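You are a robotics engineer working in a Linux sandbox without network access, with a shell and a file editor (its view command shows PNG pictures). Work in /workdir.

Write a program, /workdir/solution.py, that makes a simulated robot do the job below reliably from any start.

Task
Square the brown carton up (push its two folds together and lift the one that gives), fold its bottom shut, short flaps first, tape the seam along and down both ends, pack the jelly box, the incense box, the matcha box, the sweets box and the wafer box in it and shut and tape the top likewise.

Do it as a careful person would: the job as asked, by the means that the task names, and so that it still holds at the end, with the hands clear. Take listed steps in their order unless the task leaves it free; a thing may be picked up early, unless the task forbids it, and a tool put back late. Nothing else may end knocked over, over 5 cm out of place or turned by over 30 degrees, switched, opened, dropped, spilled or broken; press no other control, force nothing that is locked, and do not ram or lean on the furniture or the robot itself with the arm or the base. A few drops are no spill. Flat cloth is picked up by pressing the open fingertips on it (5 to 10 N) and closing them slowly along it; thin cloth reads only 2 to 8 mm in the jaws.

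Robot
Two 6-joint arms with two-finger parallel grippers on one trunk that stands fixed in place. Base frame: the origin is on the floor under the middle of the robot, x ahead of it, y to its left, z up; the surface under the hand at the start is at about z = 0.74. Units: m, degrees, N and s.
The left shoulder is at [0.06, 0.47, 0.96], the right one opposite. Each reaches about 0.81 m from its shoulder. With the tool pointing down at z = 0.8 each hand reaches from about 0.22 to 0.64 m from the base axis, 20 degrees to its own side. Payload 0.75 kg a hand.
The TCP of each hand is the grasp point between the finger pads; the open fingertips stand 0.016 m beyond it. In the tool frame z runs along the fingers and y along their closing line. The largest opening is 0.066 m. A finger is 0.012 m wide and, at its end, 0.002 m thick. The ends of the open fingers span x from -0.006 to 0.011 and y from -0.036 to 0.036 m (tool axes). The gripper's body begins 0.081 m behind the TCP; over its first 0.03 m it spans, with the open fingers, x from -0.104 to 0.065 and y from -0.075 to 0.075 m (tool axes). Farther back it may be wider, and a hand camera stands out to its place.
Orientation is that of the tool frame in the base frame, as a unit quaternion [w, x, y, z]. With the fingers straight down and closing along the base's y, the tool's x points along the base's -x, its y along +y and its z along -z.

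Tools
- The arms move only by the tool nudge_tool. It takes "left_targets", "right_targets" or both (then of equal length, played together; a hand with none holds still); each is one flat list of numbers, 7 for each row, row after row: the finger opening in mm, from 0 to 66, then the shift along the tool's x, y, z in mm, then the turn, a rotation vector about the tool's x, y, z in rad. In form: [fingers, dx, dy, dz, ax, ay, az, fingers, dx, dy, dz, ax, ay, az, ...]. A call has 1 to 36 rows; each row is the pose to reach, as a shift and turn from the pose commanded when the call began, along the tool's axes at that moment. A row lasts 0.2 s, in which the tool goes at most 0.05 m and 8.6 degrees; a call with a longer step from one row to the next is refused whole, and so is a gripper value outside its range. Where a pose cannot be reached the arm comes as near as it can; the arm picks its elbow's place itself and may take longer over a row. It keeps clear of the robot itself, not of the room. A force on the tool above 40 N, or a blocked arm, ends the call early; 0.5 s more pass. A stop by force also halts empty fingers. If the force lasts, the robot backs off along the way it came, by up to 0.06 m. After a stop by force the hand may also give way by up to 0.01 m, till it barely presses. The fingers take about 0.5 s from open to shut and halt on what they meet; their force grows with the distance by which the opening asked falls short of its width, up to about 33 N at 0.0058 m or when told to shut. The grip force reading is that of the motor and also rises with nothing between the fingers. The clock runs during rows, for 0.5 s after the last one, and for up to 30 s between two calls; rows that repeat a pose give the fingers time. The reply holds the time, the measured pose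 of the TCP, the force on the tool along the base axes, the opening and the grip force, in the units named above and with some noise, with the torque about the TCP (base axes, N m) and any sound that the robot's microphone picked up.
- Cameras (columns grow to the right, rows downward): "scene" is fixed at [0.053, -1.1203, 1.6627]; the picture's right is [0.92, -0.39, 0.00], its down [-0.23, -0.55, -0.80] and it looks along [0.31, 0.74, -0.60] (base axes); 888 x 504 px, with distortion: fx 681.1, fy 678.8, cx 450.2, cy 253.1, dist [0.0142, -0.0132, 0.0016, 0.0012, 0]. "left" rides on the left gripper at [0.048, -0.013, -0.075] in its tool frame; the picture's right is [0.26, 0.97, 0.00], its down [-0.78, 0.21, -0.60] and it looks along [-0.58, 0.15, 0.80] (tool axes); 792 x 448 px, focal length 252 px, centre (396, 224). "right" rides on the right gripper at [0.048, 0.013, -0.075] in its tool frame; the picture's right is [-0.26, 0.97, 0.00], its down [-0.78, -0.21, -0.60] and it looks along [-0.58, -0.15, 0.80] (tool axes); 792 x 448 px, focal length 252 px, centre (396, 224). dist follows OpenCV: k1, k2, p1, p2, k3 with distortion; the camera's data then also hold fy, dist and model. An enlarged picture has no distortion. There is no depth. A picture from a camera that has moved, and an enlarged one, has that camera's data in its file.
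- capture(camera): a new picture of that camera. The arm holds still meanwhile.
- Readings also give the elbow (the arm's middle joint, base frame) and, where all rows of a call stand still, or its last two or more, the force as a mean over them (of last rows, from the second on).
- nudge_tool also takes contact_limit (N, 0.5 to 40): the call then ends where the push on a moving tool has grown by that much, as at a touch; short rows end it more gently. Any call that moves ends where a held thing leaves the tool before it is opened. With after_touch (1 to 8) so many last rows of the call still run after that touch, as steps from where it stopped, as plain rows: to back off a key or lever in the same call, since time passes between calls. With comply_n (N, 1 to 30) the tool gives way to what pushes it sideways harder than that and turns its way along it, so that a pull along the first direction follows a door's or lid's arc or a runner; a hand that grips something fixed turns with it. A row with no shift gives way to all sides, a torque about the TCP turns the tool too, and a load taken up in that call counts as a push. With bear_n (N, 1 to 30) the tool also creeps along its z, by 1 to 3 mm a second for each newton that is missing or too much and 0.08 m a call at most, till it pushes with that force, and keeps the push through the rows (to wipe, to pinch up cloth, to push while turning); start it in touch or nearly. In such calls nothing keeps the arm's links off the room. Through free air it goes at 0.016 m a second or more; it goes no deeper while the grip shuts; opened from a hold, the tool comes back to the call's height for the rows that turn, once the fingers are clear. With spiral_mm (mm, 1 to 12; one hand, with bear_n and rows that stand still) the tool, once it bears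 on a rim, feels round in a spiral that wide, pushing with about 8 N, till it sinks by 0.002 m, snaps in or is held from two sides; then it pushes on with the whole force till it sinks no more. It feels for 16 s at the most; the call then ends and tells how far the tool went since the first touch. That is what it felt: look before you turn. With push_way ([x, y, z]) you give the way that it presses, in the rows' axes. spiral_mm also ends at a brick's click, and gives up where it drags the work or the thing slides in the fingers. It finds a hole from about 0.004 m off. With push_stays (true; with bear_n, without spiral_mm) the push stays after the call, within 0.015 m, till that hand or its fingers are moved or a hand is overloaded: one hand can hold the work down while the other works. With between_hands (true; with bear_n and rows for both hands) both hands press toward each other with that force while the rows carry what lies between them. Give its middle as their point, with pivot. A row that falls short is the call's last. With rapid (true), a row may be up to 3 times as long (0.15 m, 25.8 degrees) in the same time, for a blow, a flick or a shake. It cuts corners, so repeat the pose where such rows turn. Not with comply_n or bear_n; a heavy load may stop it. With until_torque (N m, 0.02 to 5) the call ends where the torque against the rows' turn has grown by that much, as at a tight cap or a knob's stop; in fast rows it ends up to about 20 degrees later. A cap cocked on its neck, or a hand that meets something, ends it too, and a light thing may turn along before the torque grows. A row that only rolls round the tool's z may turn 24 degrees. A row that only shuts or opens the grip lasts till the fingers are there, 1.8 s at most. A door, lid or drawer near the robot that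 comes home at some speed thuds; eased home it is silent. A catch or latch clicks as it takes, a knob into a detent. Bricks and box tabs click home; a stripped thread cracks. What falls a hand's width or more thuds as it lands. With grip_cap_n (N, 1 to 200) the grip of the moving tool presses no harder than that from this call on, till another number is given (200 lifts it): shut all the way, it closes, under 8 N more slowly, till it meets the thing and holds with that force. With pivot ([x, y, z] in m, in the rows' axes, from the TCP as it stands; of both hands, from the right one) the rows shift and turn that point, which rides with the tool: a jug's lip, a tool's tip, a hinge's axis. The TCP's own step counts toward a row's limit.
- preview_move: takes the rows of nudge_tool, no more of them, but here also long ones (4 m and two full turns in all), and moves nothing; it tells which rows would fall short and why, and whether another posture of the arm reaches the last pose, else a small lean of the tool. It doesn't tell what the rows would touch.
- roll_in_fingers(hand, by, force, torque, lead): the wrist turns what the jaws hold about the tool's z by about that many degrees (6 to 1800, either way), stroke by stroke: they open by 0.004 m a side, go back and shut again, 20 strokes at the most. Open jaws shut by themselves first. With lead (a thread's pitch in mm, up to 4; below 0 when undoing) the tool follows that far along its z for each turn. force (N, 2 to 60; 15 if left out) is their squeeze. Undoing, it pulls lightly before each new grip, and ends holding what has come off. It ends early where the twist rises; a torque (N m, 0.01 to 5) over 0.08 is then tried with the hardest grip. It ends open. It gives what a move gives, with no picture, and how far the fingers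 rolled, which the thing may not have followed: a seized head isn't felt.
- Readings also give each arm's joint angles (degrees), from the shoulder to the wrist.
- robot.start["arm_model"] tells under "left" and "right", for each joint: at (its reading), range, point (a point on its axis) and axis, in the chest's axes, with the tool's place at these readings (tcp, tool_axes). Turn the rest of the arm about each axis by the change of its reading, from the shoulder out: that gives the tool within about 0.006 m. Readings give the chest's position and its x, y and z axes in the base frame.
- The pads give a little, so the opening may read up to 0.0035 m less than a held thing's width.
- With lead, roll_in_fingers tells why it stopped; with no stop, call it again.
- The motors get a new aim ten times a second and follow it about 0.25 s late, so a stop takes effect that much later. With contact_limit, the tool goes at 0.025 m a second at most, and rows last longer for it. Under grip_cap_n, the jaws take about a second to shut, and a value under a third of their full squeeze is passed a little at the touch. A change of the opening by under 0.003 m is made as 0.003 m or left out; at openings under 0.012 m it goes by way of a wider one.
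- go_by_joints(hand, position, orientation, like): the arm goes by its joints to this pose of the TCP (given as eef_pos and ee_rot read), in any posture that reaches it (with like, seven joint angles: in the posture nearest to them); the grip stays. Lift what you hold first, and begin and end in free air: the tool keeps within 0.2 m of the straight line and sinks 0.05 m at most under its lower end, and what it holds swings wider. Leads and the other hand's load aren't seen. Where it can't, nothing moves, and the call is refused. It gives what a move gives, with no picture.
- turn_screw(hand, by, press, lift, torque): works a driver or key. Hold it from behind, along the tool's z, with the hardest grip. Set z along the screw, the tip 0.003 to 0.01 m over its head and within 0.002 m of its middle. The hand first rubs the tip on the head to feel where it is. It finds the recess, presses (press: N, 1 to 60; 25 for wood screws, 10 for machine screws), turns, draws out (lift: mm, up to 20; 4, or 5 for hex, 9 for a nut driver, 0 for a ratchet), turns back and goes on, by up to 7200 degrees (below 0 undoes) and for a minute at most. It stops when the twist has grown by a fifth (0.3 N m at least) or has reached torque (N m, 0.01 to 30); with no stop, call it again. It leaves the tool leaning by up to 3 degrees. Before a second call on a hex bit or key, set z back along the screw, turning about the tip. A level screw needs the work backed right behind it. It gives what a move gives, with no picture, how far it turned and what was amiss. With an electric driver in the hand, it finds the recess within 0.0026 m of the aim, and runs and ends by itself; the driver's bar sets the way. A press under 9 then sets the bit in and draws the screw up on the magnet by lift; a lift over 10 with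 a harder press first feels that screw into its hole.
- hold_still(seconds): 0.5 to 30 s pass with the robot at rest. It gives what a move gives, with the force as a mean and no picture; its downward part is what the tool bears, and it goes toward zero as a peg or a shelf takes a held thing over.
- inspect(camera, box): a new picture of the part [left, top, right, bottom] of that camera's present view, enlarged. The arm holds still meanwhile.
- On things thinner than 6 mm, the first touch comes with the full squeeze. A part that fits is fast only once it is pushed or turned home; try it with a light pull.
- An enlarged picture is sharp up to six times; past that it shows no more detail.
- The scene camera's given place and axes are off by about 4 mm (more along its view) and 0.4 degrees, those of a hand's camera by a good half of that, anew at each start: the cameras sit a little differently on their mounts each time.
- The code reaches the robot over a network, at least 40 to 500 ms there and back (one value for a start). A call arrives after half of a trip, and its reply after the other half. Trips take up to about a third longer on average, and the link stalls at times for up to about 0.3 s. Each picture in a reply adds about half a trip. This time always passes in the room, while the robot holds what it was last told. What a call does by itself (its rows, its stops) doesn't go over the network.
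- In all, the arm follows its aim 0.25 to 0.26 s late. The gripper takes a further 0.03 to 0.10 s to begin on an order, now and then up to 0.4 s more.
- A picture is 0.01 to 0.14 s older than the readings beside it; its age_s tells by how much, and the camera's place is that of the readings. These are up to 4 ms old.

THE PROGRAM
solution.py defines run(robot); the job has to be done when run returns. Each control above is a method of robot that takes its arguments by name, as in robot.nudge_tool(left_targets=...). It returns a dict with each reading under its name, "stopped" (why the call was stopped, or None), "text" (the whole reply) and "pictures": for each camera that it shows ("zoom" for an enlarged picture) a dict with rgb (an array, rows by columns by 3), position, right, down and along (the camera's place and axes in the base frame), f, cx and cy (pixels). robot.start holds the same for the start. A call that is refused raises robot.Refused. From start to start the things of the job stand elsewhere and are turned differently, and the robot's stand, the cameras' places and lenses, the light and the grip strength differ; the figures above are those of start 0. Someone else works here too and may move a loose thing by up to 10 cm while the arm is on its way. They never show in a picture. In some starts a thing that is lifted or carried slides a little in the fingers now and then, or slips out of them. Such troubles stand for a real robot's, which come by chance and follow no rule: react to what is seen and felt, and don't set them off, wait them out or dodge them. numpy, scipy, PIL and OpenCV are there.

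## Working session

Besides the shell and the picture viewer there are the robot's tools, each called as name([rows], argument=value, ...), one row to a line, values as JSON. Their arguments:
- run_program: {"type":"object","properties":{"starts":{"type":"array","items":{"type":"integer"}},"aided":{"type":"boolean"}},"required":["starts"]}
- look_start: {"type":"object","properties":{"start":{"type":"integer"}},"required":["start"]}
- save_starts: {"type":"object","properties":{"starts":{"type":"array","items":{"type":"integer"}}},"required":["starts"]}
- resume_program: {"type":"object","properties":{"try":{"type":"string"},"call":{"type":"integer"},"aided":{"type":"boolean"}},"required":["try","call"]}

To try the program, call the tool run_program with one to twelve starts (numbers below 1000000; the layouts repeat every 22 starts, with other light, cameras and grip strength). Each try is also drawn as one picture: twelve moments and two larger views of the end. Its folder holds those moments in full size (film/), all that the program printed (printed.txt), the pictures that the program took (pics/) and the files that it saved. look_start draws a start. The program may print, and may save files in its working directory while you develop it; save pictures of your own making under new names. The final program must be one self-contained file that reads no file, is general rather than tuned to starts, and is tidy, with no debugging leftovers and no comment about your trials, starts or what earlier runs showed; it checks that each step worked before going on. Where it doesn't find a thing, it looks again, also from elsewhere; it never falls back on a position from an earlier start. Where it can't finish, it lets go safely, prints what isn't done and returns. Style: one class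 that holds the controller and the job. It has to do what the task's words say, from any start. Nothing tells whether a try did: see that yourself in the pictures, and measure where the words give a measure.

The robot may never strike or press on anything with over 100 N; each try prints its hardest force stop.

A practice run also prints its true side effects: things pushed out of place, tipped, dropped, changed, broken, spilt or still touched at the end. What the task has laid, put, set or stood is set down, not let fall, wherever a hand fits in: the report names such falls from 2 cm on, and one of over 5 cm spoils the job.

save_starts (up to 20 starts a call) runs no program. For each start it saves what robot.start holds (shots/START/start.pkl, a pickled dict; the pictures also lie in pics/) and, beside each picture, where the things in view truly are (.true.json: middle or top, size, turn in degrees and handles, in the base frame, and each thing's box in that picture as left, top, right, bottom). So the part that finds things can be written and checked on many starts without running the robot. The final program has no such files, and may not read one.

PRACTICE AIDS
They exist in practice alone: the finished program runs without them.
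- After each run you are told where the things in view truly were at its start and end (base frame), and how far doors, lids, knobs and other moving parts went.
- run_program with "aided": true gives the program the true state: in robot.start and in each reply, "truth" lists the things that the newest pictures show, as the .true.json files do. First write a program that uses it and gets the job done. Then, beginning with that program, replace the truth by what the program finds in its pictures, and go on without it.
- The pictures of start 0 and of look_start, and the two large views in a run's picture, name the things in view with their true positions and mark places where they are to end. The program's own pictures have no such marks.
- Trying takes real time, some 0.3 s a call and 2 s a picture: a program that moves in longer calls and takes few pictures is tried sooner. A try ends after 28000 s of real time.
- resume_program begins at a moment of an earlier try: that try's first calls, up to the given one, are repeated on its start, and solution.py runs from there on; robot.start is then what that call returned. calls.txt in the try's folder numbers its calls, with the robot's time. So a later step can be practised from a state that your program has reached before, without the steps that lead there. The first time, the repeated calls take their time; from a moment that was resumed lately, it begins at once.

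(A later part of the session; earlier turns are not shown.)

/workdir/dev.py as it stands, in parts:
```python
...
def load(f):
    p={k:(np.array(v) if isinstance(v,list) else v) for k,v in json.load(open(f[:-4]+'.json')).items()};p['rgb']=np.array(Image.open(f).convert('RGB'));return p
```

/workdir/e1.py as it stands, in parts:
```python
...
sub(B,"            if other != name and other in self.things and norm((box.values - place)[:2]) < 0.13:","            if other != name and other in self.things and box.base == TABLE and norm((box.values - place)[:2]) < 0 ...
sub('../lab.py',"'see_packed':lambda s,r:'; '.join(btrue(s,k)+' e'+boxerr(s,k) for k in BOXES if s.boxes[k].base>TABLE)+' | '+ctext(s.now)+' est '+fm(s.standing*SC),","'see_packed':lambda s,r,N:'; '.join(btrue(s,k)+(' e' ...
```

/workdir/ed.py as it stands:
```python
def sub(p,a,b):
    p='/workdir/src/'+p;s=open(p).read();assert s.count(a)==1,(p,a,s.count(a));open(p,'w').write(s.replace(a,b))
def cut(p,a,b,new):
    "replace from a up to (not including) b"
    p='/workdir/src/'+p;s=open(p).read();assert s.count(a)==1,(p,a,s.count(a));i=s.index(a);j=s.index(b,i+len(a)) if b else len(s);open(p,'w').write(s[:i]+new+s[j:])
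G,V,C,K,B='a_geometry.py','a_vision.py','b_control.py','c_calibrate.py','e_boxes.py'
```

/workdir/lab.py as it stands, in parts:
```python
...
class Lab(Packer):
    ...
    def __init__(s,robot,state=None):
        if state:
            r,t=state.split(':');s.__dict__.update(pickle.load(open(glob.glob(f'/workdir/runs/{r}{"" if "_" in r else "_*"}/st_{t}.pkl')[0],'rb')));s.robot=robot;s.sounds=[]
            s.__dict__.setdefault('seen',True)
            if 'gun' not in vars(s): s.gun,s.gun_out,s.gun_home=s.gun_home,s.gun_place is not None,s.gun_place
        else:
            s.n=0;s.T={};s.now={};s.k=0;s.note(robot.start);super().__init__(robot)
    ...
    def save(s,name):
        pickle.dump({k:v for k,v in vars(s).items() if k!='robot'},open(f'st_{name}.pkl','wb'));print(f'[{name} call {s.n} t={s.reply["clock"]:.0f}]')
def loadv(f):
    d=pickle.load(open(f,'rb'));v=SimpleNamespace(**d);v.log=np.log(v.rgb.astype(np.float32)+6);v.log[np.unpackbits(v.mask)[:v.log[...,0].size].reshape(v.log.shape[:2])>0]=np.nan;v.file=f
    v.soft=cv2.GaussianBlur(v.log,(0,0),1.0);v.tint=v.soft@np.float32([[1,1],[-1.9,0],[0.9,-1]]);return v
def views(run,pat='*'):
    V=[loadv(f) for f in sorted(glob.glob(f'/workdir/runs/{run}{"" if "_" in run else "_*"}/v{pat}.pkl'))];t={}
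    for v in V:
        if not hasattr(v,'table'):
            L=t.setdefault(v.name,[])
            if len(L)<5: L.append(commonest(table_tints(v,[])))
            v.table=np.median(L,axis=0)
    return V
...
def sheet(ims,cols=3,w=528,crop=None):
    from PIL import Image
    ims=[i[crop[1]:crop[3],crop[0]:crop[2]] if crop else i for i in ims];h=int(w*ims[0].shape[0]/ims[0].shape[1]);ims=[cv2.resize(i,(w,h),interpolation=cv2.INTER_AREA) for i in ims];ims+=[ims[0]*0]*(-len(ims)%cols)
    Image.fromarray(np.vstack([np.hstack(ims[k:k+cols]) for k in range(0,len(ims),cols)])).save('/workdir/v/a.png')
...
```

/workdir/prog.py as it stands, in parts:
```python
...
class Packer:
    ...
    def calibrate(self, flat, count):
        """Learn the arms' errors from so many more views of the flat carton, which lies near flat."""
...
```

```bash
cd /workdir && tail -8 runs/110_start18/log.txt | cut -c1-200; tail -4 runs/110_start18/calls.txt; ls -la --time-style=full-iso runs/110_start18 | tail -8; cat src/f_square.py
```

```text
[parked call 149 t=450]
#157 see_lying 407,-171,-85,2 | root 408,-175 yaw -86.0 +n tilt 0 w 2 
#165 see_lying 406,-171,-85,2 | root 406,-175 yaw -85.9 +n tilt 0 w 2 
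#172 see_lying 412,-158,-88,2 | root 412,-162 yaw -88.8 +n tilt 0 w 2 
#200 calibrate 411.0,-158.3,-88.4,2.0 | root 412,-162 yaw -88.8 +n tilt 0 w 2 
#222 see_lying 414,-149,-89,23 | root 415,-152 yaw -89.0 +n tilt 0 w 23 
#238 see_lying 414,-155,-88,88 | root 416,-158 yaw -88.5 +n tilt 0 w 88 
#251 true 358,-42,-89,87,-1,0,0,-0 err -1,3,1,0,1,1,-1,-1 score 149  
248 792.6 s nudge_tool
249 792.8 s capture
250 798.8 s nudge_tool
251 799.1 s capture
-rw-r--r--   1 agent agent   1113510 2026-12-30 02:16:19.185275395 +0000 v0197_right.pkl
-rw-r--r--   1 agent agent   1113513 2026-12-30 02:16:24.533085800 +0000 v0200_right.pkl
-rw-r--r--   1 agent agent   1113516 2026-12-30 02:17:39.949347742 +0000 v0220_left.pkl
-rw-r--r--   1 agent agent   1113525 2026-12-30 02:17:43.983724878 +0000 v0222_right.pkl
-rw-r--r--   1 agent agent   1113529 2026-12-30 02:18:36.704673477 +0000 v0235_left.pkl
-rw-r--r--   1 agent agent   1113529 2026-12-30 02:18:42.984012448 +0000 v0238_right.pkl
-rw-r--r--   1 agent agent   1116200 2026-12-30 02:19:30.024248533 +0000 v0249_left.pkl
-rw-r--r--   1 agent agent   1116212 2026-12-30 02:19:34.479111350 +0000 v0251_right.pkl

    # ------------------------------------------------------------ squaring the carton up

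    def note_lying(self, values):
        self.lying, self.seen = values, True
        self.things['carton'] = lying_carton(values)

    def upset_lying(self, corner):
        """Note that the lying carton is being bent to this angle, and may be anywhere on its way."""
        self.lying, self.seen = vec(*self.lying[:3], corner), False
        shapes = [lying_carton(vec(*self.lying[:3], angle)) for angle in (FLAT, 90, corner + 20)]
        self.things['carton'] = [envelope(level(*self.lying[:3]), sum(shapes, []))]

    def carton_views(self, hands, target, pitch=50, reach=0.38, spread=0.7):
        return [self.look(hand, target, 42 * SIDE[hand], pitch, reach, spread) for hand in hands]

    def see_lying(self, hands=HANDS, corners=CORNERS):
        """Find the lying carton again, and how far it is open, which its near end shows best."""
        self.seen = False
        for reach, spread in (((0.06, 0.06, 20), 0.7), ((0.16, 0.16, 60), 1.5), ((0.2, 0.3, 90), 2.0)):
            middle = lying(*self.lying)[:3, 3]
            if len(corners) == 1:
                views = self.carton_views(hands, middle, 58, 0.4, spread)
            else:
                views = [self.look(hand, middle - 0.09 * X, 25 * SIDE[hand], 52, 0.3 + reach[0], spread, 90)
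                         for hand in hands]
            if spread > 1:
                self.go_home(*HANDS, posture=ASIDE)
                views.append(self.picture('scene'))
            found = match_lying(self.lying, reach, corners, views, self.obstacles('carton'))
            if found.score > 0.2 * len(views) and found.share > 0.5:
                return self.note_lying(found.values)
        raise RuntimeError('the lying carton was not found')

    def drag_flat(self, goal, press):
        """Press the carton flat and slide it toward x, y, yaw under the right hand's open fingers.

        It only turns while it slides, so small circles lengthen the way where that is needed.
        """
        spot, corner = vec(0.085, 0, 2 * BOARD), self.lying[3]
        start, end = (apply(level(*values[:3]), spot) for values in (self.lying, goal))
        arc = [start + WIDTH * (heading(self.lying[2]) * (cos(angle) - 1) + Z * sin(angle))
               for angle in np.linspace(corner, 4.5, 1 + int(corner / 12))]
        turn = wrap(goal[2] - self.lying[2])
        loops = max(0, math.ceil((abs(turn) * 0.007 - norm(end - start)) / 0.09))
        points = list(np.linspace(start, end, 6))
        points += [end + 0.015 * (heading(angle) - X) for angle in range(45, 360 * loops + 1, 45)]
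        lengths = np.cumsum([0] + [norm(b - a) + 1e-4 for a, b in zip(points, points[1:])])
        ways = []
        for facing in range(0, 360, 45):
            def at(point, share=0.0):
                return tips_at(point - press * Z, leaning(heading(facing + turn * share), 0), 0.016)
            ways.append(([at(arc[0] + 0.06 * Z), *map(at, arc[:-1]), at(start + (press + 0.008) * Z)],
                         [*map(at, points, lengths / lengths[-1]),
                          at(points[-1] + 0.06 * Z + (arc[0] - start)[2] * Z, 1.0)]))
        down, along = max(ways, key=lambda way: way[1][0][0, 0] + way[1][-1][0, 0] + min(
            self.entry('right', way[0] + way[1][:6] + way[1][-2:])[0], 10))
        self.enter({'right': down + along}, WIDE)
        self.move('right', *down[1:], speed=0.06)
        error = self.feel_bottom('right') - spot[2]
        self.move('right', *(shifted(tool, error * Z) for tool in along), speed=0.08)
        self.note_lying(vec(*goal, corner))

    @staticmethod
    def anchor_way(flat):
        """The left hand's way to stand its shut fingers on the table behind the near fold."""
        frame = level(*flat[:3])
        tool = tips_at(vec(-0.12, 0, 0.002), axes(X * sin(48) - Z * cos(48), -Y), 0.016)
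        return [frame @ shifted(tool, vec(back, 0, up)) for back, up in (
            (-0.05, 0.1), (-0.008, 0.015), (0, 0), (-0.07, 0.07), (-0.11, 0.2))]

    @staticmethod
    def pusher(flat, corner, ahead, above=0.0):
        """The right hand with its tips at the far fold, or so far ahead, at this corner angle."""
        tips = vec(0.1135 + WIDTH * cos(corner) - ahead, 0, 0.0074 + 0.144 * sin(corner) + above)
        return level(*flat[:3]) @ tips_at(tips, leaning(X, 25), 0.016)

    @staticmethod
    def astride(flat, side, corner, ahead, above):
        """The right hand's open fingers astride the far fold at this corner angle: one tip so
        far above the upper wall, the other at the wall below it, or so far ahead."""
        tilt = 23
        fold = vec(LENGTH / 2 + WIDTH * cos(corner) + BOARD * sin(corner), 0,
                   BOARD + WIDTH * sin(corner) - BOARD * cos(corner))
        low = 2 * BOARD + WIDTH * sin(corner) + above - WIDE * sin(tilt)
        inward = (fold[2] - low) * min(0.3, cos(corner) / sin(corner)) + ahead
        tips = vec(fold[0] - inward, 0, low) + WIDE / 2 * vec(-cos(tilt), 0, sin(tilt))
        return level(*flat[:3]) @ tips_at(tips, axes(-vec(sin(tilt), 0, cos(tilt)), side), 0.016)

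    def bring_flat(self):
        """Slide the flat carton to a place at which both hands get at its folds."""
        goals = [vec(x, y, yaw) for x in (0.41, 0.43, 0.395) for yaw in (-90, -80, -100)
                 for y in (-0.15, -0.135, -0.122)]
        rooms = [self.room_at_fold(goal) for goal in goals]
        goal = goals[int(np.argmax(np.minimum(rooms, 0.02)))]
        press, flat = 0.003, self.lying[3] < 4
        for _ in range(8):
            miss = self.lying[:3] - goal
            if max(norm(miss[:2]) / 0.012, abs(wrap(miss[2])) / 4) < (1 if flat else 3):
                return
            before = self.lying
            try:
                self.drag_flat(goal - (0.02 if abs(wrap(miss[2])) > 35 else 0) * X, press)
            except RuntimeError as trouble:
                self.recover(trouble)
                press -= 0.004
            self.see_lying(*([['right'], [FLAT]] if flat else []))
            if norm(((self.lying - before) * (1, 1, 0.002, 0))) < 0.3 * norm(miss * (1, 1, 0.002)):
                press += 0.002
        raise RuntimeError('the flat carton does not slide')

    def room_at_fold(self, flat):
        tools = self.pusher(flat, 0, -0.017), self.astride(flat, Y, 18, -0.02, 0.015)
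        return min(distance(apply(tool, np.concatenate(hand_hulls('right', WIDE))),
                            self.obstacles('carton')) for tool in tools)

    def tip_height(self, hand):
        return apply(self.tool(hand), 0.016 * Z)[2] - TABLE

    def feel_bottom(self, hand):
        """Lower a hand until its tips stand on something, and tell at what height they read."""
        for _ in range(7):
            before = self.tip_height(hand)
            self.shift(hand, -0.003 * Z)
            if before - self.tip_height(hand) < 0.0012:
                break
        return self.tip_height(hand)

    def meet_fold(self, flat, height):
        """Bring the right hand's tips to the far fold, at this height, for the flat carton only
        opens to a push on the very line of its folds. Tell how much higher they have to aim."""
        table = self.feel_bottom('right') - 0.0034
        above = table + height - 0.0074
        for ahead in (-0.018, -0.012, -0.007, -0.003, 0.001):
            self.move('right', self.pusher(flat, 0, ahead, above), speed=0.03)
            above += 0.7 * (table + height - self.tip_height('right'))
        return above

    def set_anchor(self, way, corner):
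        """Stand the left hand behind the near fold, while the right one begins this way, on
        which it bends the carton to this corner angle. Give the left hand's way out."""
        anchor = self.anchor_way(self.lying)
        self.enter({'left': anchor}, 0)
        self.enter({'right': way}, WIDE)
        self.upset_lying(corner)
        self.follow({'left': anchor[1:2], 'right': way[1:2]})
        self.follow({'left': anchor[2:3], 'right': way[2:3]}, speed=0.03)
        self.feel_bottom('left')
        return anchor[3:]

    def open_flat(self, height, firmness):
        """Push the folds together and lift the one that gives."""
        flat, near = self.lying, self.pusher(self.lying, 0, -0.018)
        lift = [self.pusher(flat, angle, firmness * share) for angle, share in (
            (0, 1), (5, 1), (10, 1), (20, 1), (30, 0.9), (45, 0.7), (60, 0.5), (75, 0.5))]
        away = [self.pusher(flat, angle, -0.005) for angle in (60, 45, 30)]
        away.append(self.pusher(flat, 30, -0.02, 0.11))
        leave = self.set_anchor([shifted(near, 0.1 * Z), shifted(near, 0.015 * Z), near] + lift + away, 25)
        above = self.meet_fold(flat, height + WIDTH * (sin(flat[3]) - sin(FLAT)))
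        self.move('right', shifted(lift[0], above * Z), speed=0.03)
        self.move('right', *lift[1:], speed=0.05)
        self.move('right', *away, speed=0.08)
        self.move('left', *leave)

    def bend_past_square(self):
        """Bend the half open carton past square to its stop, so that it springs back to square.

        Once it leans over, the finger on top keeps it from sliding, and the left hand makes room.
        """
        flat, corner, ways = self.lying, self.lying[3], []
        for side in (Y, -Y):
            at = functools.partial(self.astride, flat, side)
            ways.append((
                [at(corner, -0.025, 0.08), at(corner, -0.025, 0.015), at(corner, -0.008, 0.007)],
                [at(angle, 0.008, np.interp(angle, (35, 55, 100), (0.007, 0.002, -0.006)))
                 for angle in (*range(round(corner), 85, 10), 85, 100)],
                [at(angle, 0.006, -0.008) for angle in (112, 124, 135)],
                [at(125, -0.012, 0.005), at(105, -0.012, 0.008), at(85, -0.012, 0.012), at(80, -0.012, 0.08)]))
        start, lift, over, back = max(ways, key=lambda way: self.entry('right', sum(way, []))[0])
        leave = self.set_anchor(start + lift + over + back, 90)
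        self.move('right', *lift, speed=0.05)
        self.move('left', *leave)
        self.move('right', *over, speed=0.05, hold=20)
        self.move('right', *back, speed=0.08)

    def square_up(self, pushes):
        """Take the next step toward a square carton; pushes gives ways to push on a flat one."""
        self.bring_flat()
        if len(self.flats) < 2 and self.lying[3] < 4:
            self.calibrate(self.lying, 5)
        if self.lying[3] < 10:
            self.open_flat(*next(pushes))
        else:
            self.bend_past_square()

    def stand_way(self):
        """The right hand's way that pinches the lying tube's upper wall and stands it on the bench."""
        start, ways = lying(*self.lying), []
        pinch = heading(self.lying[3]) * WIDTH / 2 + vec(0, BOARD / 2, LONG_HINGE)
        for turn, side in itertools.product((180, -180), (X, -X)):
            grips = [pose(pinch + back * Z, axes(-Z * cos(dip) - Y * sin(dip), side))
                     for dip, back in ((28, 0.108), (28, 0.05), (25, 0.005), (3, 0))]
            goal = BENCH[ON_FLAPS] + (-0.01, 0, turn)
            frames = [shifted(start, 0.03 * Z)]
            frames += [pose((0.41, -0.15, 0.9), about_y(pitch) @ axes(-X, -Y)) for pitch in range(0, 90, 15)]
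            frames += [level(*place, 0.9) for place in np.linspace((0.41, -0.15, -90), goal, 7)]
            frames += [level(*goal, ON_FLAPS - 0.001), level(*goal, ON_FLAPS + 0.1)]
            ways.append([start @ grip for grip in grips] + [frame @ grips[-1] for frame in frames])
        return max(ways, key=lambda way: self.entry('right', way)[0])

    def pinch_card(self, *hands):
        for hand in hands:
            self.arms[hand].opening = 0
        self.play({hand: [self.arms[hand].joints] * 4 for hand in hands})
        if not all(0.001 < self.read_opening(hand) < 0.008 for hand in hands):
            raise RuntimeError('the carton is not in the fingers')

    def stand_up(self):
        """Stand the lying tube up, its bottom upward."""
        way = self.stand_way()
        self.go_home('left')
        self.enter({'right': way}, WIDE)
        self.move('right', *way[1:4], speed=0.08)
        self.pinch_card('right')
        self.note_standing(ON_FLAPS, vec(*BENCH[ON_FLAPS], 90, 0, 0, 0, 0))
        self.things['carton'] += lying_carton(self.lying)
        self.move('right', *way[4:-2], speed=0.09)
        self.move('right', way[-2], speed=0.05)
        self.grip('right', 0.03)
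        self.move('right', way[-1])
        self.expect()

    def has_stood_up(self):
        """Find the carton again, and tell whether it stands."""
        try:
            self.see_lying()
            return False
        except RuntimeError:
            if self.standing is None:
                raise
        self.see_standing()
        return True

    def set_up_carton(self):
        """Square the carton up and stand it up, from wherever it gets to."""
        pushes = itertools.cycle(((0.0075, 0.028), (0.006, 0.032), (0.009, 0.032), (0.011, 0.036),
                                  (0.0045, 0.036)))
        for _ in range(14):
            if not self.seen and self.has_stood_up():
                return None
            try:
                if abs(self.lying[3] - 90) < 8 and self.entry('right', self.stand_way())[0] > 0:
                    self.stand_up()
                    return self.see_standing()
                self.square_up(pushes)
            except RuntimeError as trouble:
                self.recover(trouble)
            self.seen = False
        raise TimeoutError('the carton could not be squared up')
```

```bash
cd /workdir && ls -la runs/110_start18/st_* ; cat /sys/fs/cgroup/memory.max /sys/fs/cgroup/memory.events /sys/fs/cgroup/memory.peak 2>&1; free -m; df -h /workdir | tail -1; grep -n "def search" -A40 src/a_vision.py; grep -n "def match_standing" -A45 src/a_vision.py
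```

```text
-rw-r--r-- 1 agent agent 147062139 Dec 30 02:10 runs/110_start18/st_cal.pkl
-rw-r--r-- 1 agent agent 147074282 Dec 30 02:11 runs/110_start18/st_found.pkl
-rw-r--r-- 1 agent agent 147085674 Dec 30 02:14 runs/110_start18/st_parked.pkl
-rw-r--r-- 1 agent agent 187733464 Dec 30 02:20 runs/110_start18/st_stand.pkl
cat: /sys/fs/cgroup/memory.max: No such file or directory
cat: /sys/fs/cgroup/memory.events: No such file or directory
cat: /sys/fs/cgroup/memory.peak: No such file or directory
               total        used        free      shared  buff/cache   available
Mem:            3984         328         439          13        3459        3656
Swap:              0           0           0
/dev/vda        252G   72G  9.6G  89% /
197:def search(model, guess, reach, step, views, others=(), scoring=colour_scores):
198-    """The best score on a grid of x, y and yaw, the first three of the model's values."""
199-    xs, ys, yaws = (guess[k] + step[k] * np.arange(-(reach[k] // step[k]), reach[k] // step[k] + 1)
200-                    for k in range(3))
201-    places = np.array(list(itertools.product(xs, ys)))
202-    motions = np.tile(np.eye(4), (len(places), 1, 1))
203-    motions[:, :2, 3] = places - guess[:2]
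204-    best = (-math.inf, guess)
205-    for yaw in yaws:
206-        shape = model(vec(*guess[:2], yaw, *guess[3:]))
207-        scores = sum(scoring(view, shape, list(others), motions, max(0.004, 0.7 * step[0]))
208-                     for view in views)
209-        if scores.max() > best[0]:
210-            best = (scores.max(), vec(*places[scores.argmax()], yaw, *guess[3:]))
211-    return best
212-
213-
214-def match_edges(view, shape, others, window):
215-    """For the rim points in view, the first clear edge that a path out of the face crosses."""
216-    chosen = seen_rims(view, shape, others)
217-    points, outs, normals = (rows[chosen] for rows in rims(shape))
218-    places = project(view, points)
219-    along = project(view, points + 1e-3 * np.cross(normals, outs)) - places
220-    along /= np.linalg.norm(along, axis=1, keepdims=True) + 1e-9
221-    across = along[:, ::-1] * (1, -1)
222-    across *= np.sign(((project(view, points + 1e-3 * outs) - places) * across).sum(1))[:, None]
223-    scale = view.focal[0] / norm(shape[0].pose[:3, 3] - view.pose[:3, 3])
224-    half = max(window * scale, 2.0) + 1
225-    track = np.arange(-half, half + 0.01, 0.5)
226-    line = places[:, None] + across[:, None] * track[:, None]
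227-    profile = sum(sample(view.log, line + k * along[:, None]) for k in (-1.5, 0, 1.5)) / 3
228-    clear = np.isfinite(profile).all((1, 2))
229-    slope = 2 * np.linalg.norm(
230-        gaussian_filter1d(np.nan_to_num(profile), 1.0, axis=1, order=1, mode='nearest'), axis=2)
231-    before, here, after = slope[:, :-2], slope[:, 1:-1], slope[:, 2:]
232-    peaks = (here > before) & (here >= after) & (here > np.maximum(0.05, 0.3 * slope.max(1))[:, None])
233-    found = np.flatnonzero(clear & peaks.any(1))
234-    at = found, peaks[found].argmax(1)
235-    step = track[at[1] + 1] + 0.25 * (before - after)[at] / (before - 2 * here + after)[at]
236-    return SimpleNamespace(view=view, chosen=chosen[found], across=across[found], scale=scale,
237-                           places=places[found] + across[found] * step[:, None], tried=clear.sum())
317:def match_standing(height, expected, reach, views, others):
318-    """The score in the poorest view and the values of the standing carton, which is within
319-    reach of the expected ones."""
320-    model = functools.partial(standing_carton, height)
321-
322-    def any_flaps(values):
323-        shapes = [model(np.r_[values[:4], flaps]) for flaps in FLAP_STATES]
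324-        return shapes[0][:4] + shapes[0][8:] + [p for shape in shapes for p in shape[4:8]]
325-
326-    def score(shape, rest):
327-        return sum(line_scores(view, shape, rest)[0] for view in views)
328-
329-    def support(k, angle):
330-        shape = model(np.r_[values[:k], angle, values[k + 1:]])
331-        if k == 3:
332-            return score(shape, others) - 0.5 * abs(angle - expected[k])
333-        return score([shape.pop(k)], shape + others) + 9 * math.exp(-((angle - expected[k]) / 12) ** 2)
334-
335-    def sheared(corner):
336-        guess = np.r_[values[:3], corner, values[4:]]
337-        score, found = search(any_flaps, guess, (0.0201, 0.0201, 4), (0.004, 0.004, 2), views, others,
338-                              loose_scores)
339-        return score - 0.5 * abs(corner - expected[3]), tuple(found)
340-
341-    corners = range(54, 127, 4) if height == ON_FLAPS else [90]
342-    values = search(any_flaps, expected, reach, (0.008, 0.008, 4), views, others, loose_scores)[1]
343-    values = vec(*max(map(sheared, corners))[1])
344-    for guide, scoring in ((any_flaps, loose_scores), (model, line_scores)):
345-        values = search(guide, values, (0.0041, 0.0041, 3), (0.002, 0.002, 1), views, others, scoring)[1]
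346-        taped = has_tape(views, level(*values[:3], height))
347-        for k in (4, 6, 5, 7):
348-            covered = taped or k % 2 and min(values[4], values[6]) >= FOLDED
349-            values[k] = 88 if covered else max(range(-46, 97, 2), key=functools.partial(support, k))
350-        values[3] = max(values[3] + vec(-4, -2, 0, 2, 4), key=functools.partial(support, 3))
351-    values = fit(model, values, (0.003, 0.003, 1.5, 2) + (0.5 if taped else 3,) * 4, views, others,
352-                 (0.004, 0.003, 0.002)).values
353-    return min(line_scores(view, model(values), others)[0] for view in views), values
```

```bash
cd /workdir && python -c "
import pickle
try:
    d=pickle.load(open('runs/110_start18/st_stand.pkl','rb'));print('complete')
except Exception as e: print('ERR',e)
"; ls -la runs/110_start17/st_stand.pkl; du -sh runs shots v 2>/dev/null; du -sh /tmp 2>/dev/null; cat src/c_calibrate.py
```

```text
ERR Ran out of input
-rw-r--r-- 1 agent agent 228708745 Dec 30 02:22 runs/110_start17/st_stand.pkl
70G	runs
195M	shots
6.1M	v
53M	/tmp

    # ------------------------------------------------------------ calibration

    def find_flat(self, views):
        """Where on the table the views show the flat carton, or None."""
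        _, rough = search(lying_carton, vec(0.45, -0.2, 0), (0.2, 0.4, 90), (0.016, 0.016, 7), views)
        turned = vec(*rough[:2] + WIDTH * heading(rough[2])[:2], rough[2] + 180)
        options = []
        for guess in (rough, turned):
            score, guess = search(lying_carton, guess, (0.024, 0.024, 8), (0.004, 0.004, 1.5), views)
            found = fit(lying_carton, guess, (0.01, 0.01, 3), views, windows=(0.008, 0.005))
            options.append((found.share * found.tried, score, found.values))
        _, score, values = max(options, key=lambda option: option[0])
        return vec(*values[:2], wrap(values[2])) if score > 0.2 else None

    @staticmethod
    def sight_flat(view, flat, rough):
        """The turn about the camera and the shift by which the flat carton seems to be moved."""
        shape, eye = lying_carton(flat), view.pose[:3, 3]

        def motion(values):
            return pose(eye + values[3:], spin(values[:3])) @ pose(-eye)
        guess = np.zeros(6)
        if rough:
            tilts = np.arange(-9, 9.1, 1.0)
            turns = [np.r_[view.pose[:3, :3] @ turn, 0, 0, 0]
                     for turn in itertools.product(tilts, tilts, tilts[1::2])]
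            guess = turns[colour_scores(view, shape, [], np.array(list(map(motion, turns))),
                                        0.007).argmax()]
        return fit(lambda values: placed(motion(values), shape), guess, (3,) * 3 + (0.02,) * 3, [view],
                   windows=(0.012, 0.008, 0.005, 0.004, 0.003) if rough else (0.005, 0.004, 0.003))

    def adjust(self, sightings, flats):
        """Fit the errors of both arms, and the carton's places, to the sightings of it."""
        spread = np.r_[np.tile(np.repeat((1, 3, 0.5, 0.005, 0.25, 0.0022), 3), 2),
                       np.tile((0.03, 0.03, 3), len(flats))]
        middle = np.r_[np.zeros(36), np.ravel(flats)]
        floor = np.diag(np.repeat((0.08, 0.0005), 3) ** 2)
        weights = [np.linalg.cholesky(np.linalg.inv(2 * np.linalg.inv(found.information) + floor)).T
                   for _, found in sightings]

        def residuals(scaled):
            values, result = middle + scaled * spread, []
            for (view, found), weight in zip(sightings, weights):
                errors = values[:36].reshape(2, 18)[HANDS.index(view.name)]
                motion = (view.pose @ inverse(self.true_camera(view.name, view.joints, view.given, errors))
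                          @ level(*values[36:].reshape(-1, 3)[view.round])
                          @ inverse(level(*flats[view.round])))
                eye = view.pose[:3, 3]
                miss = weight @ (np.r_[spin_of(motion[:3, :3]), apply(motion, eye) - eye] - found.values)
                result.append(miss / (1 + miss @ miss / 25) ** 0.25)
            return np.concatenate(result + [scaled])
        solution = least_squares(residuals, np.zeros(len(middle)), max_nfev=15)
        values = middle + solution.x * spread
        for hand, errors in zip(HANDS, values[:36].reshape(2, 18)):
            self.arms[hand].errors = errors
        return list(values[36:].reshape(-1, 3))

    def calibrate(self, flat, count):
        """Learn the arms' errors from so many more views of the flat carton, which lies near flat."""
        self.note_lying(vec(*flat[:3], FLAT))
        self.flats.append(flat[:3])
        self.gauge += self.gauge_views(count)
        for rough in (len(self.flats) == 1, False, False):
            sightings = []
            for view in self.gauge:
                view.pose = self.true_camera(view.name, view.joints, view.given)
                found = self.sight_flat(view, self.flats[view.round], rough)
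                if found.tried > 60 and found.share > 0.6:
                    sightings.append((view, found))
            self.flats = self.adjust(sightings, self.flats)
        for hand in HANDS:
            if sum(view.name == hand and view.round == len(self.flats) - 1
                   for view, _ in sightings) < count / 2:
                raise RuntimeError(f'the {hand} camera did not see the flat carton often enough')
        self.note_lying(vec(*self.flats[-1], FLAT))

    def gauge_views(self, count):
        """So many pictures of the flat carton from each hand, in postures that differ much."""
        target, views = lying(*self.flats[-1], FLAT)[:3, 3], []
        for hand in HANDS:
            self.go_home(OTHER[hand])
            options = self.viewpoints(hand, target, bearing(target - SHOULDER[hand]), 58, 0.38, 2.5, 140)
            options = [joints for _, joints in sorted(options, key=lambda option: option[0])[:80]]
            chosen = options[:1]
            while 0 < len(chosen) < count:
                chosen.append(max(options, key=lambda q: min(norm((q - p) * (2, 2, 2, 1, 1.5, 0.5))
                                                             for p in chosen)))
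            while chosen:
                ways = [np.abs(joints - self.arms[hand].joints).max() for joints in chosen]
                self.travel(hand, chosen.pop(int(np.argmin(ways))), WIDE)
                views.append(self.picture(hand))
                views[-1].round = len(self.flats) - 1
        for view in views:
            view.table = commonest(self.tints[view.name])
        return views

    def survey(self):
        """Find the flat carton, learn the arms' errors on it, and find the card."""
        self.things = {'room': [part(level(0.5, -0.2, 0), (0.6, 1.4, 0.16)),
                                part(level(0.81, -0.25, 0), (0.36, 1.0, 0.54))]}
        for view in self.overviews(vec(0.45, -0.3, TABLE), vec(0.45, -0.1, TABLE)):
            flat = self.find_flat([view])
            if flat is not None:
                break
        else:
            raise RuntimeError('the flat carton was not found')
        self.calibrate(flat, 9)
        if view.name == 'scene':
            self.scene_error = level(*self.flats[0]) @ inverse(level(*flat)) @ self.scene_error
        card = search(standing_card, vec(0.72, -0.25, 0), (0.12, 0.33, 18), (0.015, 0.03, 6), self.gauge)[1]
        score, card = search(standing_card, card, (0.015, 0.03, 6), (0.005, 0.006, 2), self.gauge)
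        if score > 0.5:
            self.things['card'] = standing_card(card)

    def find_things(self):
        self.find_gun()
        self.find_boxes(*BOXES)
        del self.things['room']

    def spot_gun(self, view, place, reach, turn, least=0.9):
        """Note where the view shows the gun near a place, and tell whether it does."""
        guess = vec(*place[:2, 3], bearing(place[:, 0]))
        found = locate(lying_gun, guess, (reach, reach, turn), [view], self.obstacles('gun', 'room'))
        if found.score < 0.2 or found.share < 0.55 or found.score + found.share < least:
            return False
        self.note_gun(level(*found.values, TABLE + GUN_HEIGHT))
        return True

    def tip_gun_over(self, view, guess):
        """If the gun is seen to stand on its edge, turn it by its roll to lie as it did."""
        others = self.obstacles('gun', 'room')
        found = locate(standing_gun, guess, (0.22, 0.22, 180), [view], others)
        if found.score < 0.4 or found.share < 0.5:
            return False
        handle, yaw = vec(*found.values[:2], TABLE + 0.03), found.values[2]
        views = [view, self.look('right', handle, wrap(yaw + 90, 180), 55, 0.4, 1.0, yaw)]
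        found, rival = (locate(model, found.values, (0.024, 0.024, 180), views, others)
                        for model in (standing_gun, lying_gun))
        if found.score < max(rival.score, 0.6):
            return False
        self.things['gun'], ground = standing_gun(found.values), level(*found.values, TABLE)
        pivot, ways = ground @ pose(0.027 * Y), []
        for tilt, facing in itertools.product((0, 20, 40, -20), (X, -X)):
            pinch = about_y(-tilt) @ leaning(facing, 0)
            pinch = tips_at(vec(0.125, -0.027, 0.06) - 0.027 * pinch[:, 2], pinch)
            arc = [pivot @ pose((0, 0, 0), spin(-turned * X)) @ pinch for turned in (0, 20, 40, 58)]
            ways.append([arc[0] @ pose(-0.07 * Z), *arc, arc[-1] @ pose(-0.06 * Z)])
        way = self.best_way('right', ways, WIDE, 'gun')
        self.enter({'right': way}, WIDE)
        self.move('right', way[1], speed=0.06)
        self.grip('right', 0, grip_cap_n=200)
        self.move('right', *way[2:5], speed=0.05, turn=20)
        self.grip('right', WIDE)
        self.move('right', way[5], speed=0.04)
        self.note_gun(shifted(ground @ pose(0.06 * Y), GUN_HEIGHT * Z))
        return True

    def find_gun(self):
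        """Find where the gun lies, from afar and then from close by."""
        self.go_home('left')
        self.things.pop('gun', None)
        last = -0.62 if self.gun is None else self.gun[1, 3]
        for y, turn in ((last, 60), (-0.74, 60), (-0.5, 180), (-0.68, 180), (-0.35, 180), (-0.2, 180),
                        (-0.05, 180)):
            view = self.look('right', vec(0.46, y, TABLE), 0, 80, 0.42, 0.7, 0)
            if (self.spot_gun(view, level(0.42, y, 0), 0.22, turn, 0.78)
                    or self.gun_out and self.tip_gun_over(view, vec(0.42, y, 0))):
                yaw = bearing(self.gun[:, 0])
                view = self.look('right', apply(self.gun, 0.08 * X), yaw, 80, 0.27, 0.7, yaw)
                if self.spot_gun(view, self.gun, 0.06, 24):
                    return
                del self.things['gun']
        raise RuntimeError('the tape gun was not found')
```

```bash
cd /workdir && find runs -name 'st_*.pkl' | awk -F/ '{split($2,a,"_"); if (a[1]+0<102) print}' | xargs rm -f; find runs -name 'st_*.pkl' -path 'runs/102*' | grep -E 'st_(cal|shut|shut2|done)\.pkl' | xargs rm -f; find runs -name 'st_*.pkl' -path 'runs/110*' | grep -E 'st_(cal|shut|done)\.pkl' | xargs rm -f; du -sh runs; df -h /workdir | tail -1
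cat > /tmp/a.py <<'E'
from ed import *
sub('../lab.py',"""        pickle.dump({k:v for k,v in vars(s).items() if k!='robot'},open(f'st_{name}.pkl','wb'));print""","""        d={k:v for k,v in vars(s).items() if k!='robot'};d['reply']={k:v for k,v in s.reply.items() if k!='pictures'}
        d['gauge']=[dict({k:x for k,x in vars(v).items() if k not in('log','soft','tint')},mask=np.packbits(np.isnan(v.log[...,0]))) for v in s.gauge] if len(s.flats)<2 else []
        pickle.dump(d,open(f'st_{name}.pkl','wb'));print""")
sub('../lab.py',"""            s.__dict__.setdefault('seen',True)
""","""            s.__dict__.setdefault('seen',True);s.__dict__.setdefault('confirmed',set());s.gauge=[loadv(v) if isinstance(v,dict) else v for v in s.gauge] if len(s.flats)<2 else []
""")
sub('../lab.py',"d=pickle.load(open(f,'rb'));v=SimpleNamespace(**d)","d=f if isinstance(f,dict) else pickle.load(open(f,'rb'));v=SimpleNamespace(**d)")
sub('../lab.py',";v.file=f\n",";v.file='' if f is d else f\n")
sub('f_square.py',"""            self.calibrate(self.lying, 5)
""","""            self.calibrate(self.lying, 5)
            self.gauge.clear()
""")
E
python - < /tmp/a.py; grep -n "def develop" -A22 src/a_vision.py; grep -n "def colour_scores" -A32 src/a_vision.py; grep -n "def box_shape" -A16 src/a_geometry.py; sed -n '/^#4[0-9][0-9]/,$p' runs/110_start15/log.txt | cut -c1-200 | head -30; grep -B12 -m1 'left the tool' runs/110_start15/log.txt | cut -c1-200
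```

```text
33G	runs
/dev/vda        252G   34G   48G  42% /
39:def develop(view, hulls):
40-    """Add the picture's logarithm and its tint (hue, warmth), blanked where hulls cover it."""
41-    mask = np.zeros(view.rgb.shape[:2], np.uint8)
42-    for hull in hulls:
43-        local = apply(inverse(view.pose), hull)
44-        local = local[local[:, 2] > 0.008]
45-        if len(local) > 2:
46-            corners = np.clip(pixels(view, local), -5000, 5000).astype(np.int32)
47-            cv2.fillConvexPoly(mask, cv2.convexHull(corners), 1)
48-    view.log = np.log(view.rgb.astype(np.float32) + 6)
49-    view.log[cv2.dilate(mask, np.ones((9, 9), np.uint8)) > 0] = math.nan
50-    view.tint = cv2.GaussianBlur(view.log, (0, 0), 1.0) @ np.float32([[1, 1], [-1.9, 0], [0.9, -1]])
51-    return view
52-
53-
54-def table_tints(view, shape):
55-    """The tints of the places on the table that the shape leaves in view."""
56-    spots = lattice((TABLE * 1000, 300, 620, -750, 250), (0,) * 5, (20, 60, 1))
57-    tints = sample(view.tint, project(view, spots[~hidden(view.pose[:3, 3], spots, shape)]))
58-    return tints[np.isfinite(tints[:, 0])]
59-
60-
61-def commonest(tints):
120:def colour_scores(view, shape, others, motions, margin):
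121-    """For each motion of the shape, how well the picture has its colours and only inside of it."""
122-    chosen = seen_rims(view, shape, others)
123-    chosen = chosen[::len(chosen) // 160 + 1]
124-    points, outs, _ = (rows[chosen] for rows in rims(shape))
125-    colours = np.concatenate([[COLOURS[p.colour]] * len(rims([p])[0]) for p in shape])[chosen]
126-    eye, outside = view.pose[:3, 3], points + margin * outs
127-    free = ~hidden(eye, 3 * outside - 2 * eye, shape)
128-    points = np.r_[points - min(margin, 0.007) * outs, outside[free]].astype(np.float32)
129-    colours = np.r_[colours, colours[free]].astype(np.float32)
130-    signs = np.r_[np.ones(len(free)), -np.ones(free.sum())] / max(len(free), 1)
131-    scores = []
132-    for some in np.array_split((inverse(view.pose) @ motions).astype(np.float32),
133-                               len(motions) // 1000 + 1):
134-        local = points @ some[:, :3, :3].transpose(0, 2, 1) + some[:, None, :3, 3]
135-        like = likeness(sample(view.tint, pixels(view, local)) - view.table, colours)
136-        scores.append(np.nan_to_num(like - 0.3 * (signs > 0)) @ signs)
137-    return np.concatenate(scores)
138-
139-
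140-def trace_lines(view):
141-    """Add maps that tell for twelve directions where a line runs, loosely and closely."""
142-    x, y = np.meshgrid(*[np.arange(-7, 8, dtype=np.float32)] * 2)
143-    slopes = []
144-    for angle in range(0, 180, 15):
145-        along, across = x * cos(angle) + y * sin(angle), y * cos(angle) - x * sin(angle)
146-        kernel = across * np.exp(-0.5 * ((along / 3) ** 2 + across ** 2))
147-        slopes.append(np.linalg.norm(cv2.filter2D(np.nan_to_num(view.log), -1, kernel), axis=2)
148-                      / (kernel * across).sum())
149-    blank = cv2.dilate(np.isnan(view.log[..., 0]).astype(np.uint8), np.ones((9, 9))) > 0
150-    blank[[0, -1]] = blank[:, [0, -1]] = True
151-    steepest, direction = np.max(slopes, axis=0), np.argmax(slopes, axis=0)
152-    ridge = cv2.morphologyEx(steepest, cv2.MORPH_TOPHAT, np.ones((7, 7), np.uint8))
345:def box_shape(name, size):
346-    """A box around its middle, with its label round the middle of its length."""
347-    return [part(pose(X * size[0] * place), (size[0] * share, *size[1:]), colour) for
348-            place, share, colour in ((0, 0.62, 'label'), (-0.405, 0.19, name), (0.405, 0.19, name))]
349-
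350-
351-def lying_box(name, size, values, base=TABLE):
352-    return placed(level(*values, base + size[2] / 2), box_shape(name, size))
353-
354-
355-# The tape gun around the middle of its handle: x toward its nose, y toward its roll.
356-GUN_HEIGHT = 0.029
357-GUN_TURNING_PLACE = vec(0.44, -0.58, TABLE + GUN_HEIGHT)
358-ROLLER = vec(0.235, -0.034, 0)
359-GUN = [part(pose((0.001, 0, 0)), (0.122, 0.02, 0.029), 'red'),
360-       part(pose((0.1296, 0.026, 0)), (0.107, 0.107, 0.05), 'tape', True),
361-       part(pose((0.1296, 0.026, 0)), (0.071, 0.071, 0.051), 'red', True)]
#400 true 355,-5,-89,92,1,0,-0,-0 err -1,3,0,0,-0,0,0,-0 score 231  
#410 true 353,-8,-92,92,-30,0,-31,-0 err -1,3,1,-0,0,-2,0,-1 score 254  
   !420 heard: thud
   !420 stopped in row 5 (left hand): the held thing left the tool; the commanded pose is now the measured one
     q 30,43,47,-9,87,-32 F-19,10,-4
Trouble: a move was cut short: stopped in row 5 (left hand): the held thing left the tool; the commanded pose is now the measured one
#429 true 353,-8,-92,92,-30,0,-31,-0 err -1,3,1,-0,0,-2,2,-0 score 252  
#437 find_boxes w:1,1,0
#437 see_packed  | mid 353,-9,792 yaw 88.0 +v tilt 
#471 find_boxes RAISED the wafer box was not found
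Trouble: the wafer box was not found
#477 true 353,-8,-92,92,-30,0,-31,-0 err -1,2,0,0,-0,-1,1,-1 score 288  
#512 find_boxes RAISED the wafer box was not found
#512 see_packed RAISED the wafer box was not found
Trouble: the wafer box was not found
#518 true 353,-8,-92,92,-30,0,-31,-0 err -1,3,1,-0,-0,1,1,-1 score 273  
#554 find_boxes RAISED the wafer box was not found
#554 see_packed RAISED the wafer box was not found
Trouble: the wafer box was not found
#560 true 353,-8,-92,92,-30,0,-31,-0 err -1,3,0,0,-0,0,-1,-1 score 270  
#596 find_boxes RAISED the wafer box was not found
#596 see_packed RAISED the wafer box was not found
Trouble: the wafer box was not found
#602 true 353,-8,-92,92,-30,0,-31,-0 err -1,3,1,-0,2,-0,1,-0 score 250  
#638 find_boxes RAISED the wafer box was not found
#638 see_packed RAISED the wafer box was not found
Trouble: the wafer box was not found
#644 true 353,-8,-92,92,-30,0,-31,-0 err -1,3,0,0,2,-0,-0,-1 score 265  
#658 find_boxes w:-2,22,-2
#658 see_packed  | mid 353,-8,792 yaw 88.0 +v tilt 
#50 calibrate 499.5,-246.4,-109.6,2.0 | root 500,-251 yaw -110.2 +n tilt 0 w 2 
[cal call 50 t=157]
#54 find_gun at 525,-567,-7 true 523,-572,769,-7.0 tilt 0
#61 find_boxes j:-2,3,1 i:-2,8,1 m:-4,10,1 s:-2,10,0 w:-1,9,1
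[found call 61 t=204]
#73 shift_box jelly l 0/0 off -1,0,0 err -2,2,0
   !81 stopped in row 12 (left hand): the held thing left the tool; the commanded pose is now the measured one
```

```bash
cd /workdir && cat > /tmp/a.py <<'E'
from lab import *
V=views('110_start15','04[0-7]*')+views('110_start15','06[5-9]*')
print([(v.call,v.name) for v in V])
ims=[v.rgb for v in V if v.call in (414,416,432,437,427,429)]
for v in V:
    if v.call in(432,437): print(v.truth['wafer box'],'wafer box' in v.now)
sheet(ims,2,792)
E
python - < /tmp/a.py; sed -n 410,437p runs/110_start15/calls.txt | tr '\n' ';'; grep -h -B1 -A1 'left the tool' runs/*/log.txt | grep 'left the tool' | cut -c1-50 | wc -l;  grep 'left the tool' runs/1*/log.txt | grep '!' | cut -c1-75
```

```text
[(400, 'right'), (408, 'left'), (410, 'right'), (414, 'left'), (416, 'left'), (427, 'left'), (429, 'right'), (431, 'left'), (435, 'left'), (437, 'left'), (439, 'left'), (442, 'left'), (444, 'left'), (446, 'left'), (449, 'scene'), (452, 'left'), (455, 'right'), (457, 'right'), (460, 'left'), (462, 'left'), (465, 'right'), (468, 'left'), (471, 'right'), (475, 'left'), (477, 'right'), (479, 'left'), (651, 'left'), (653, 'left'), (655, 'left'), (658, 'scene'), (661, 'left'), (664, 'left'), (666, 'left'), (668, 'left'), (671, 'scene'), (674, 'left'), (677, 'right'), (679, 'right'), (682, 'left'), (684, 'left'), (687, 'right'), (690, 'left'), (693, 'right'), (697, 'left'), (699, 'right')]
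{'name': 'wafer box', 'centre': [0.53, 0.228, 0.758], 'size': [0.085, 0.05, 0.036], 'yaw': 108.0, 'tilt': 0, 'foot_top_z': [0.74, 0.776]} True
410 1313.3 s capture;411 1326.8 s nudge_tool;412 1334.8 s nudge_tool;413 1337.2 s nudge_tool;414 1337.4 s capture;415 1339.1 s nudge_tool;416 1339.3 s capture;417 1341.0 s nudge_tool;418 1343.1 s nudge_tool;419 1344.5 s nudge_tool;420 1346.3 s nudge_tool;421 1347.9 s nudge_tool;422 1348.8 s go_by_joints;423 1350.7 s nudge_tool;424 1352.2 s nudge_tool;425 1353.5 s nudge_tool;426 1361.4 s nudge_tool;427 1361.6 s capture;428 1366.2 s nudge_tool;429 1366.4 s capture;430 1382.2 s nudge_tool;431 1382.3 s capture;432 1391.9 s nudge_tool;433 1396.4 s nudge_tool;434 1399.8 s nudge_tool;435 1400.0 s capture;436 1402.8 s nudge_tool;437 1403.0 s capture;32
runs/102_start4/log.txt:   !672 stopped in row 11 (right hand): the held th
runs/106_start4/log.txt:   !589 stopped in row 11 (right hand): the held th
runs/110_start15/log.txt:   !81 stopped in row 12 (left hand): the held thi
runs/110_start15/log.txt:   !420 stopped in row 5 (left hand): the held thi
runs/110_start17/log.txt:   !119 stopped in row 4 (right hand): the held th
runs/110_start19/log.txt:   !618 stopped in row 3 (left hand): the held thi
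runs/110_start20/log.txt:   !270 stopped in row 4 (left hand): the held thi
```

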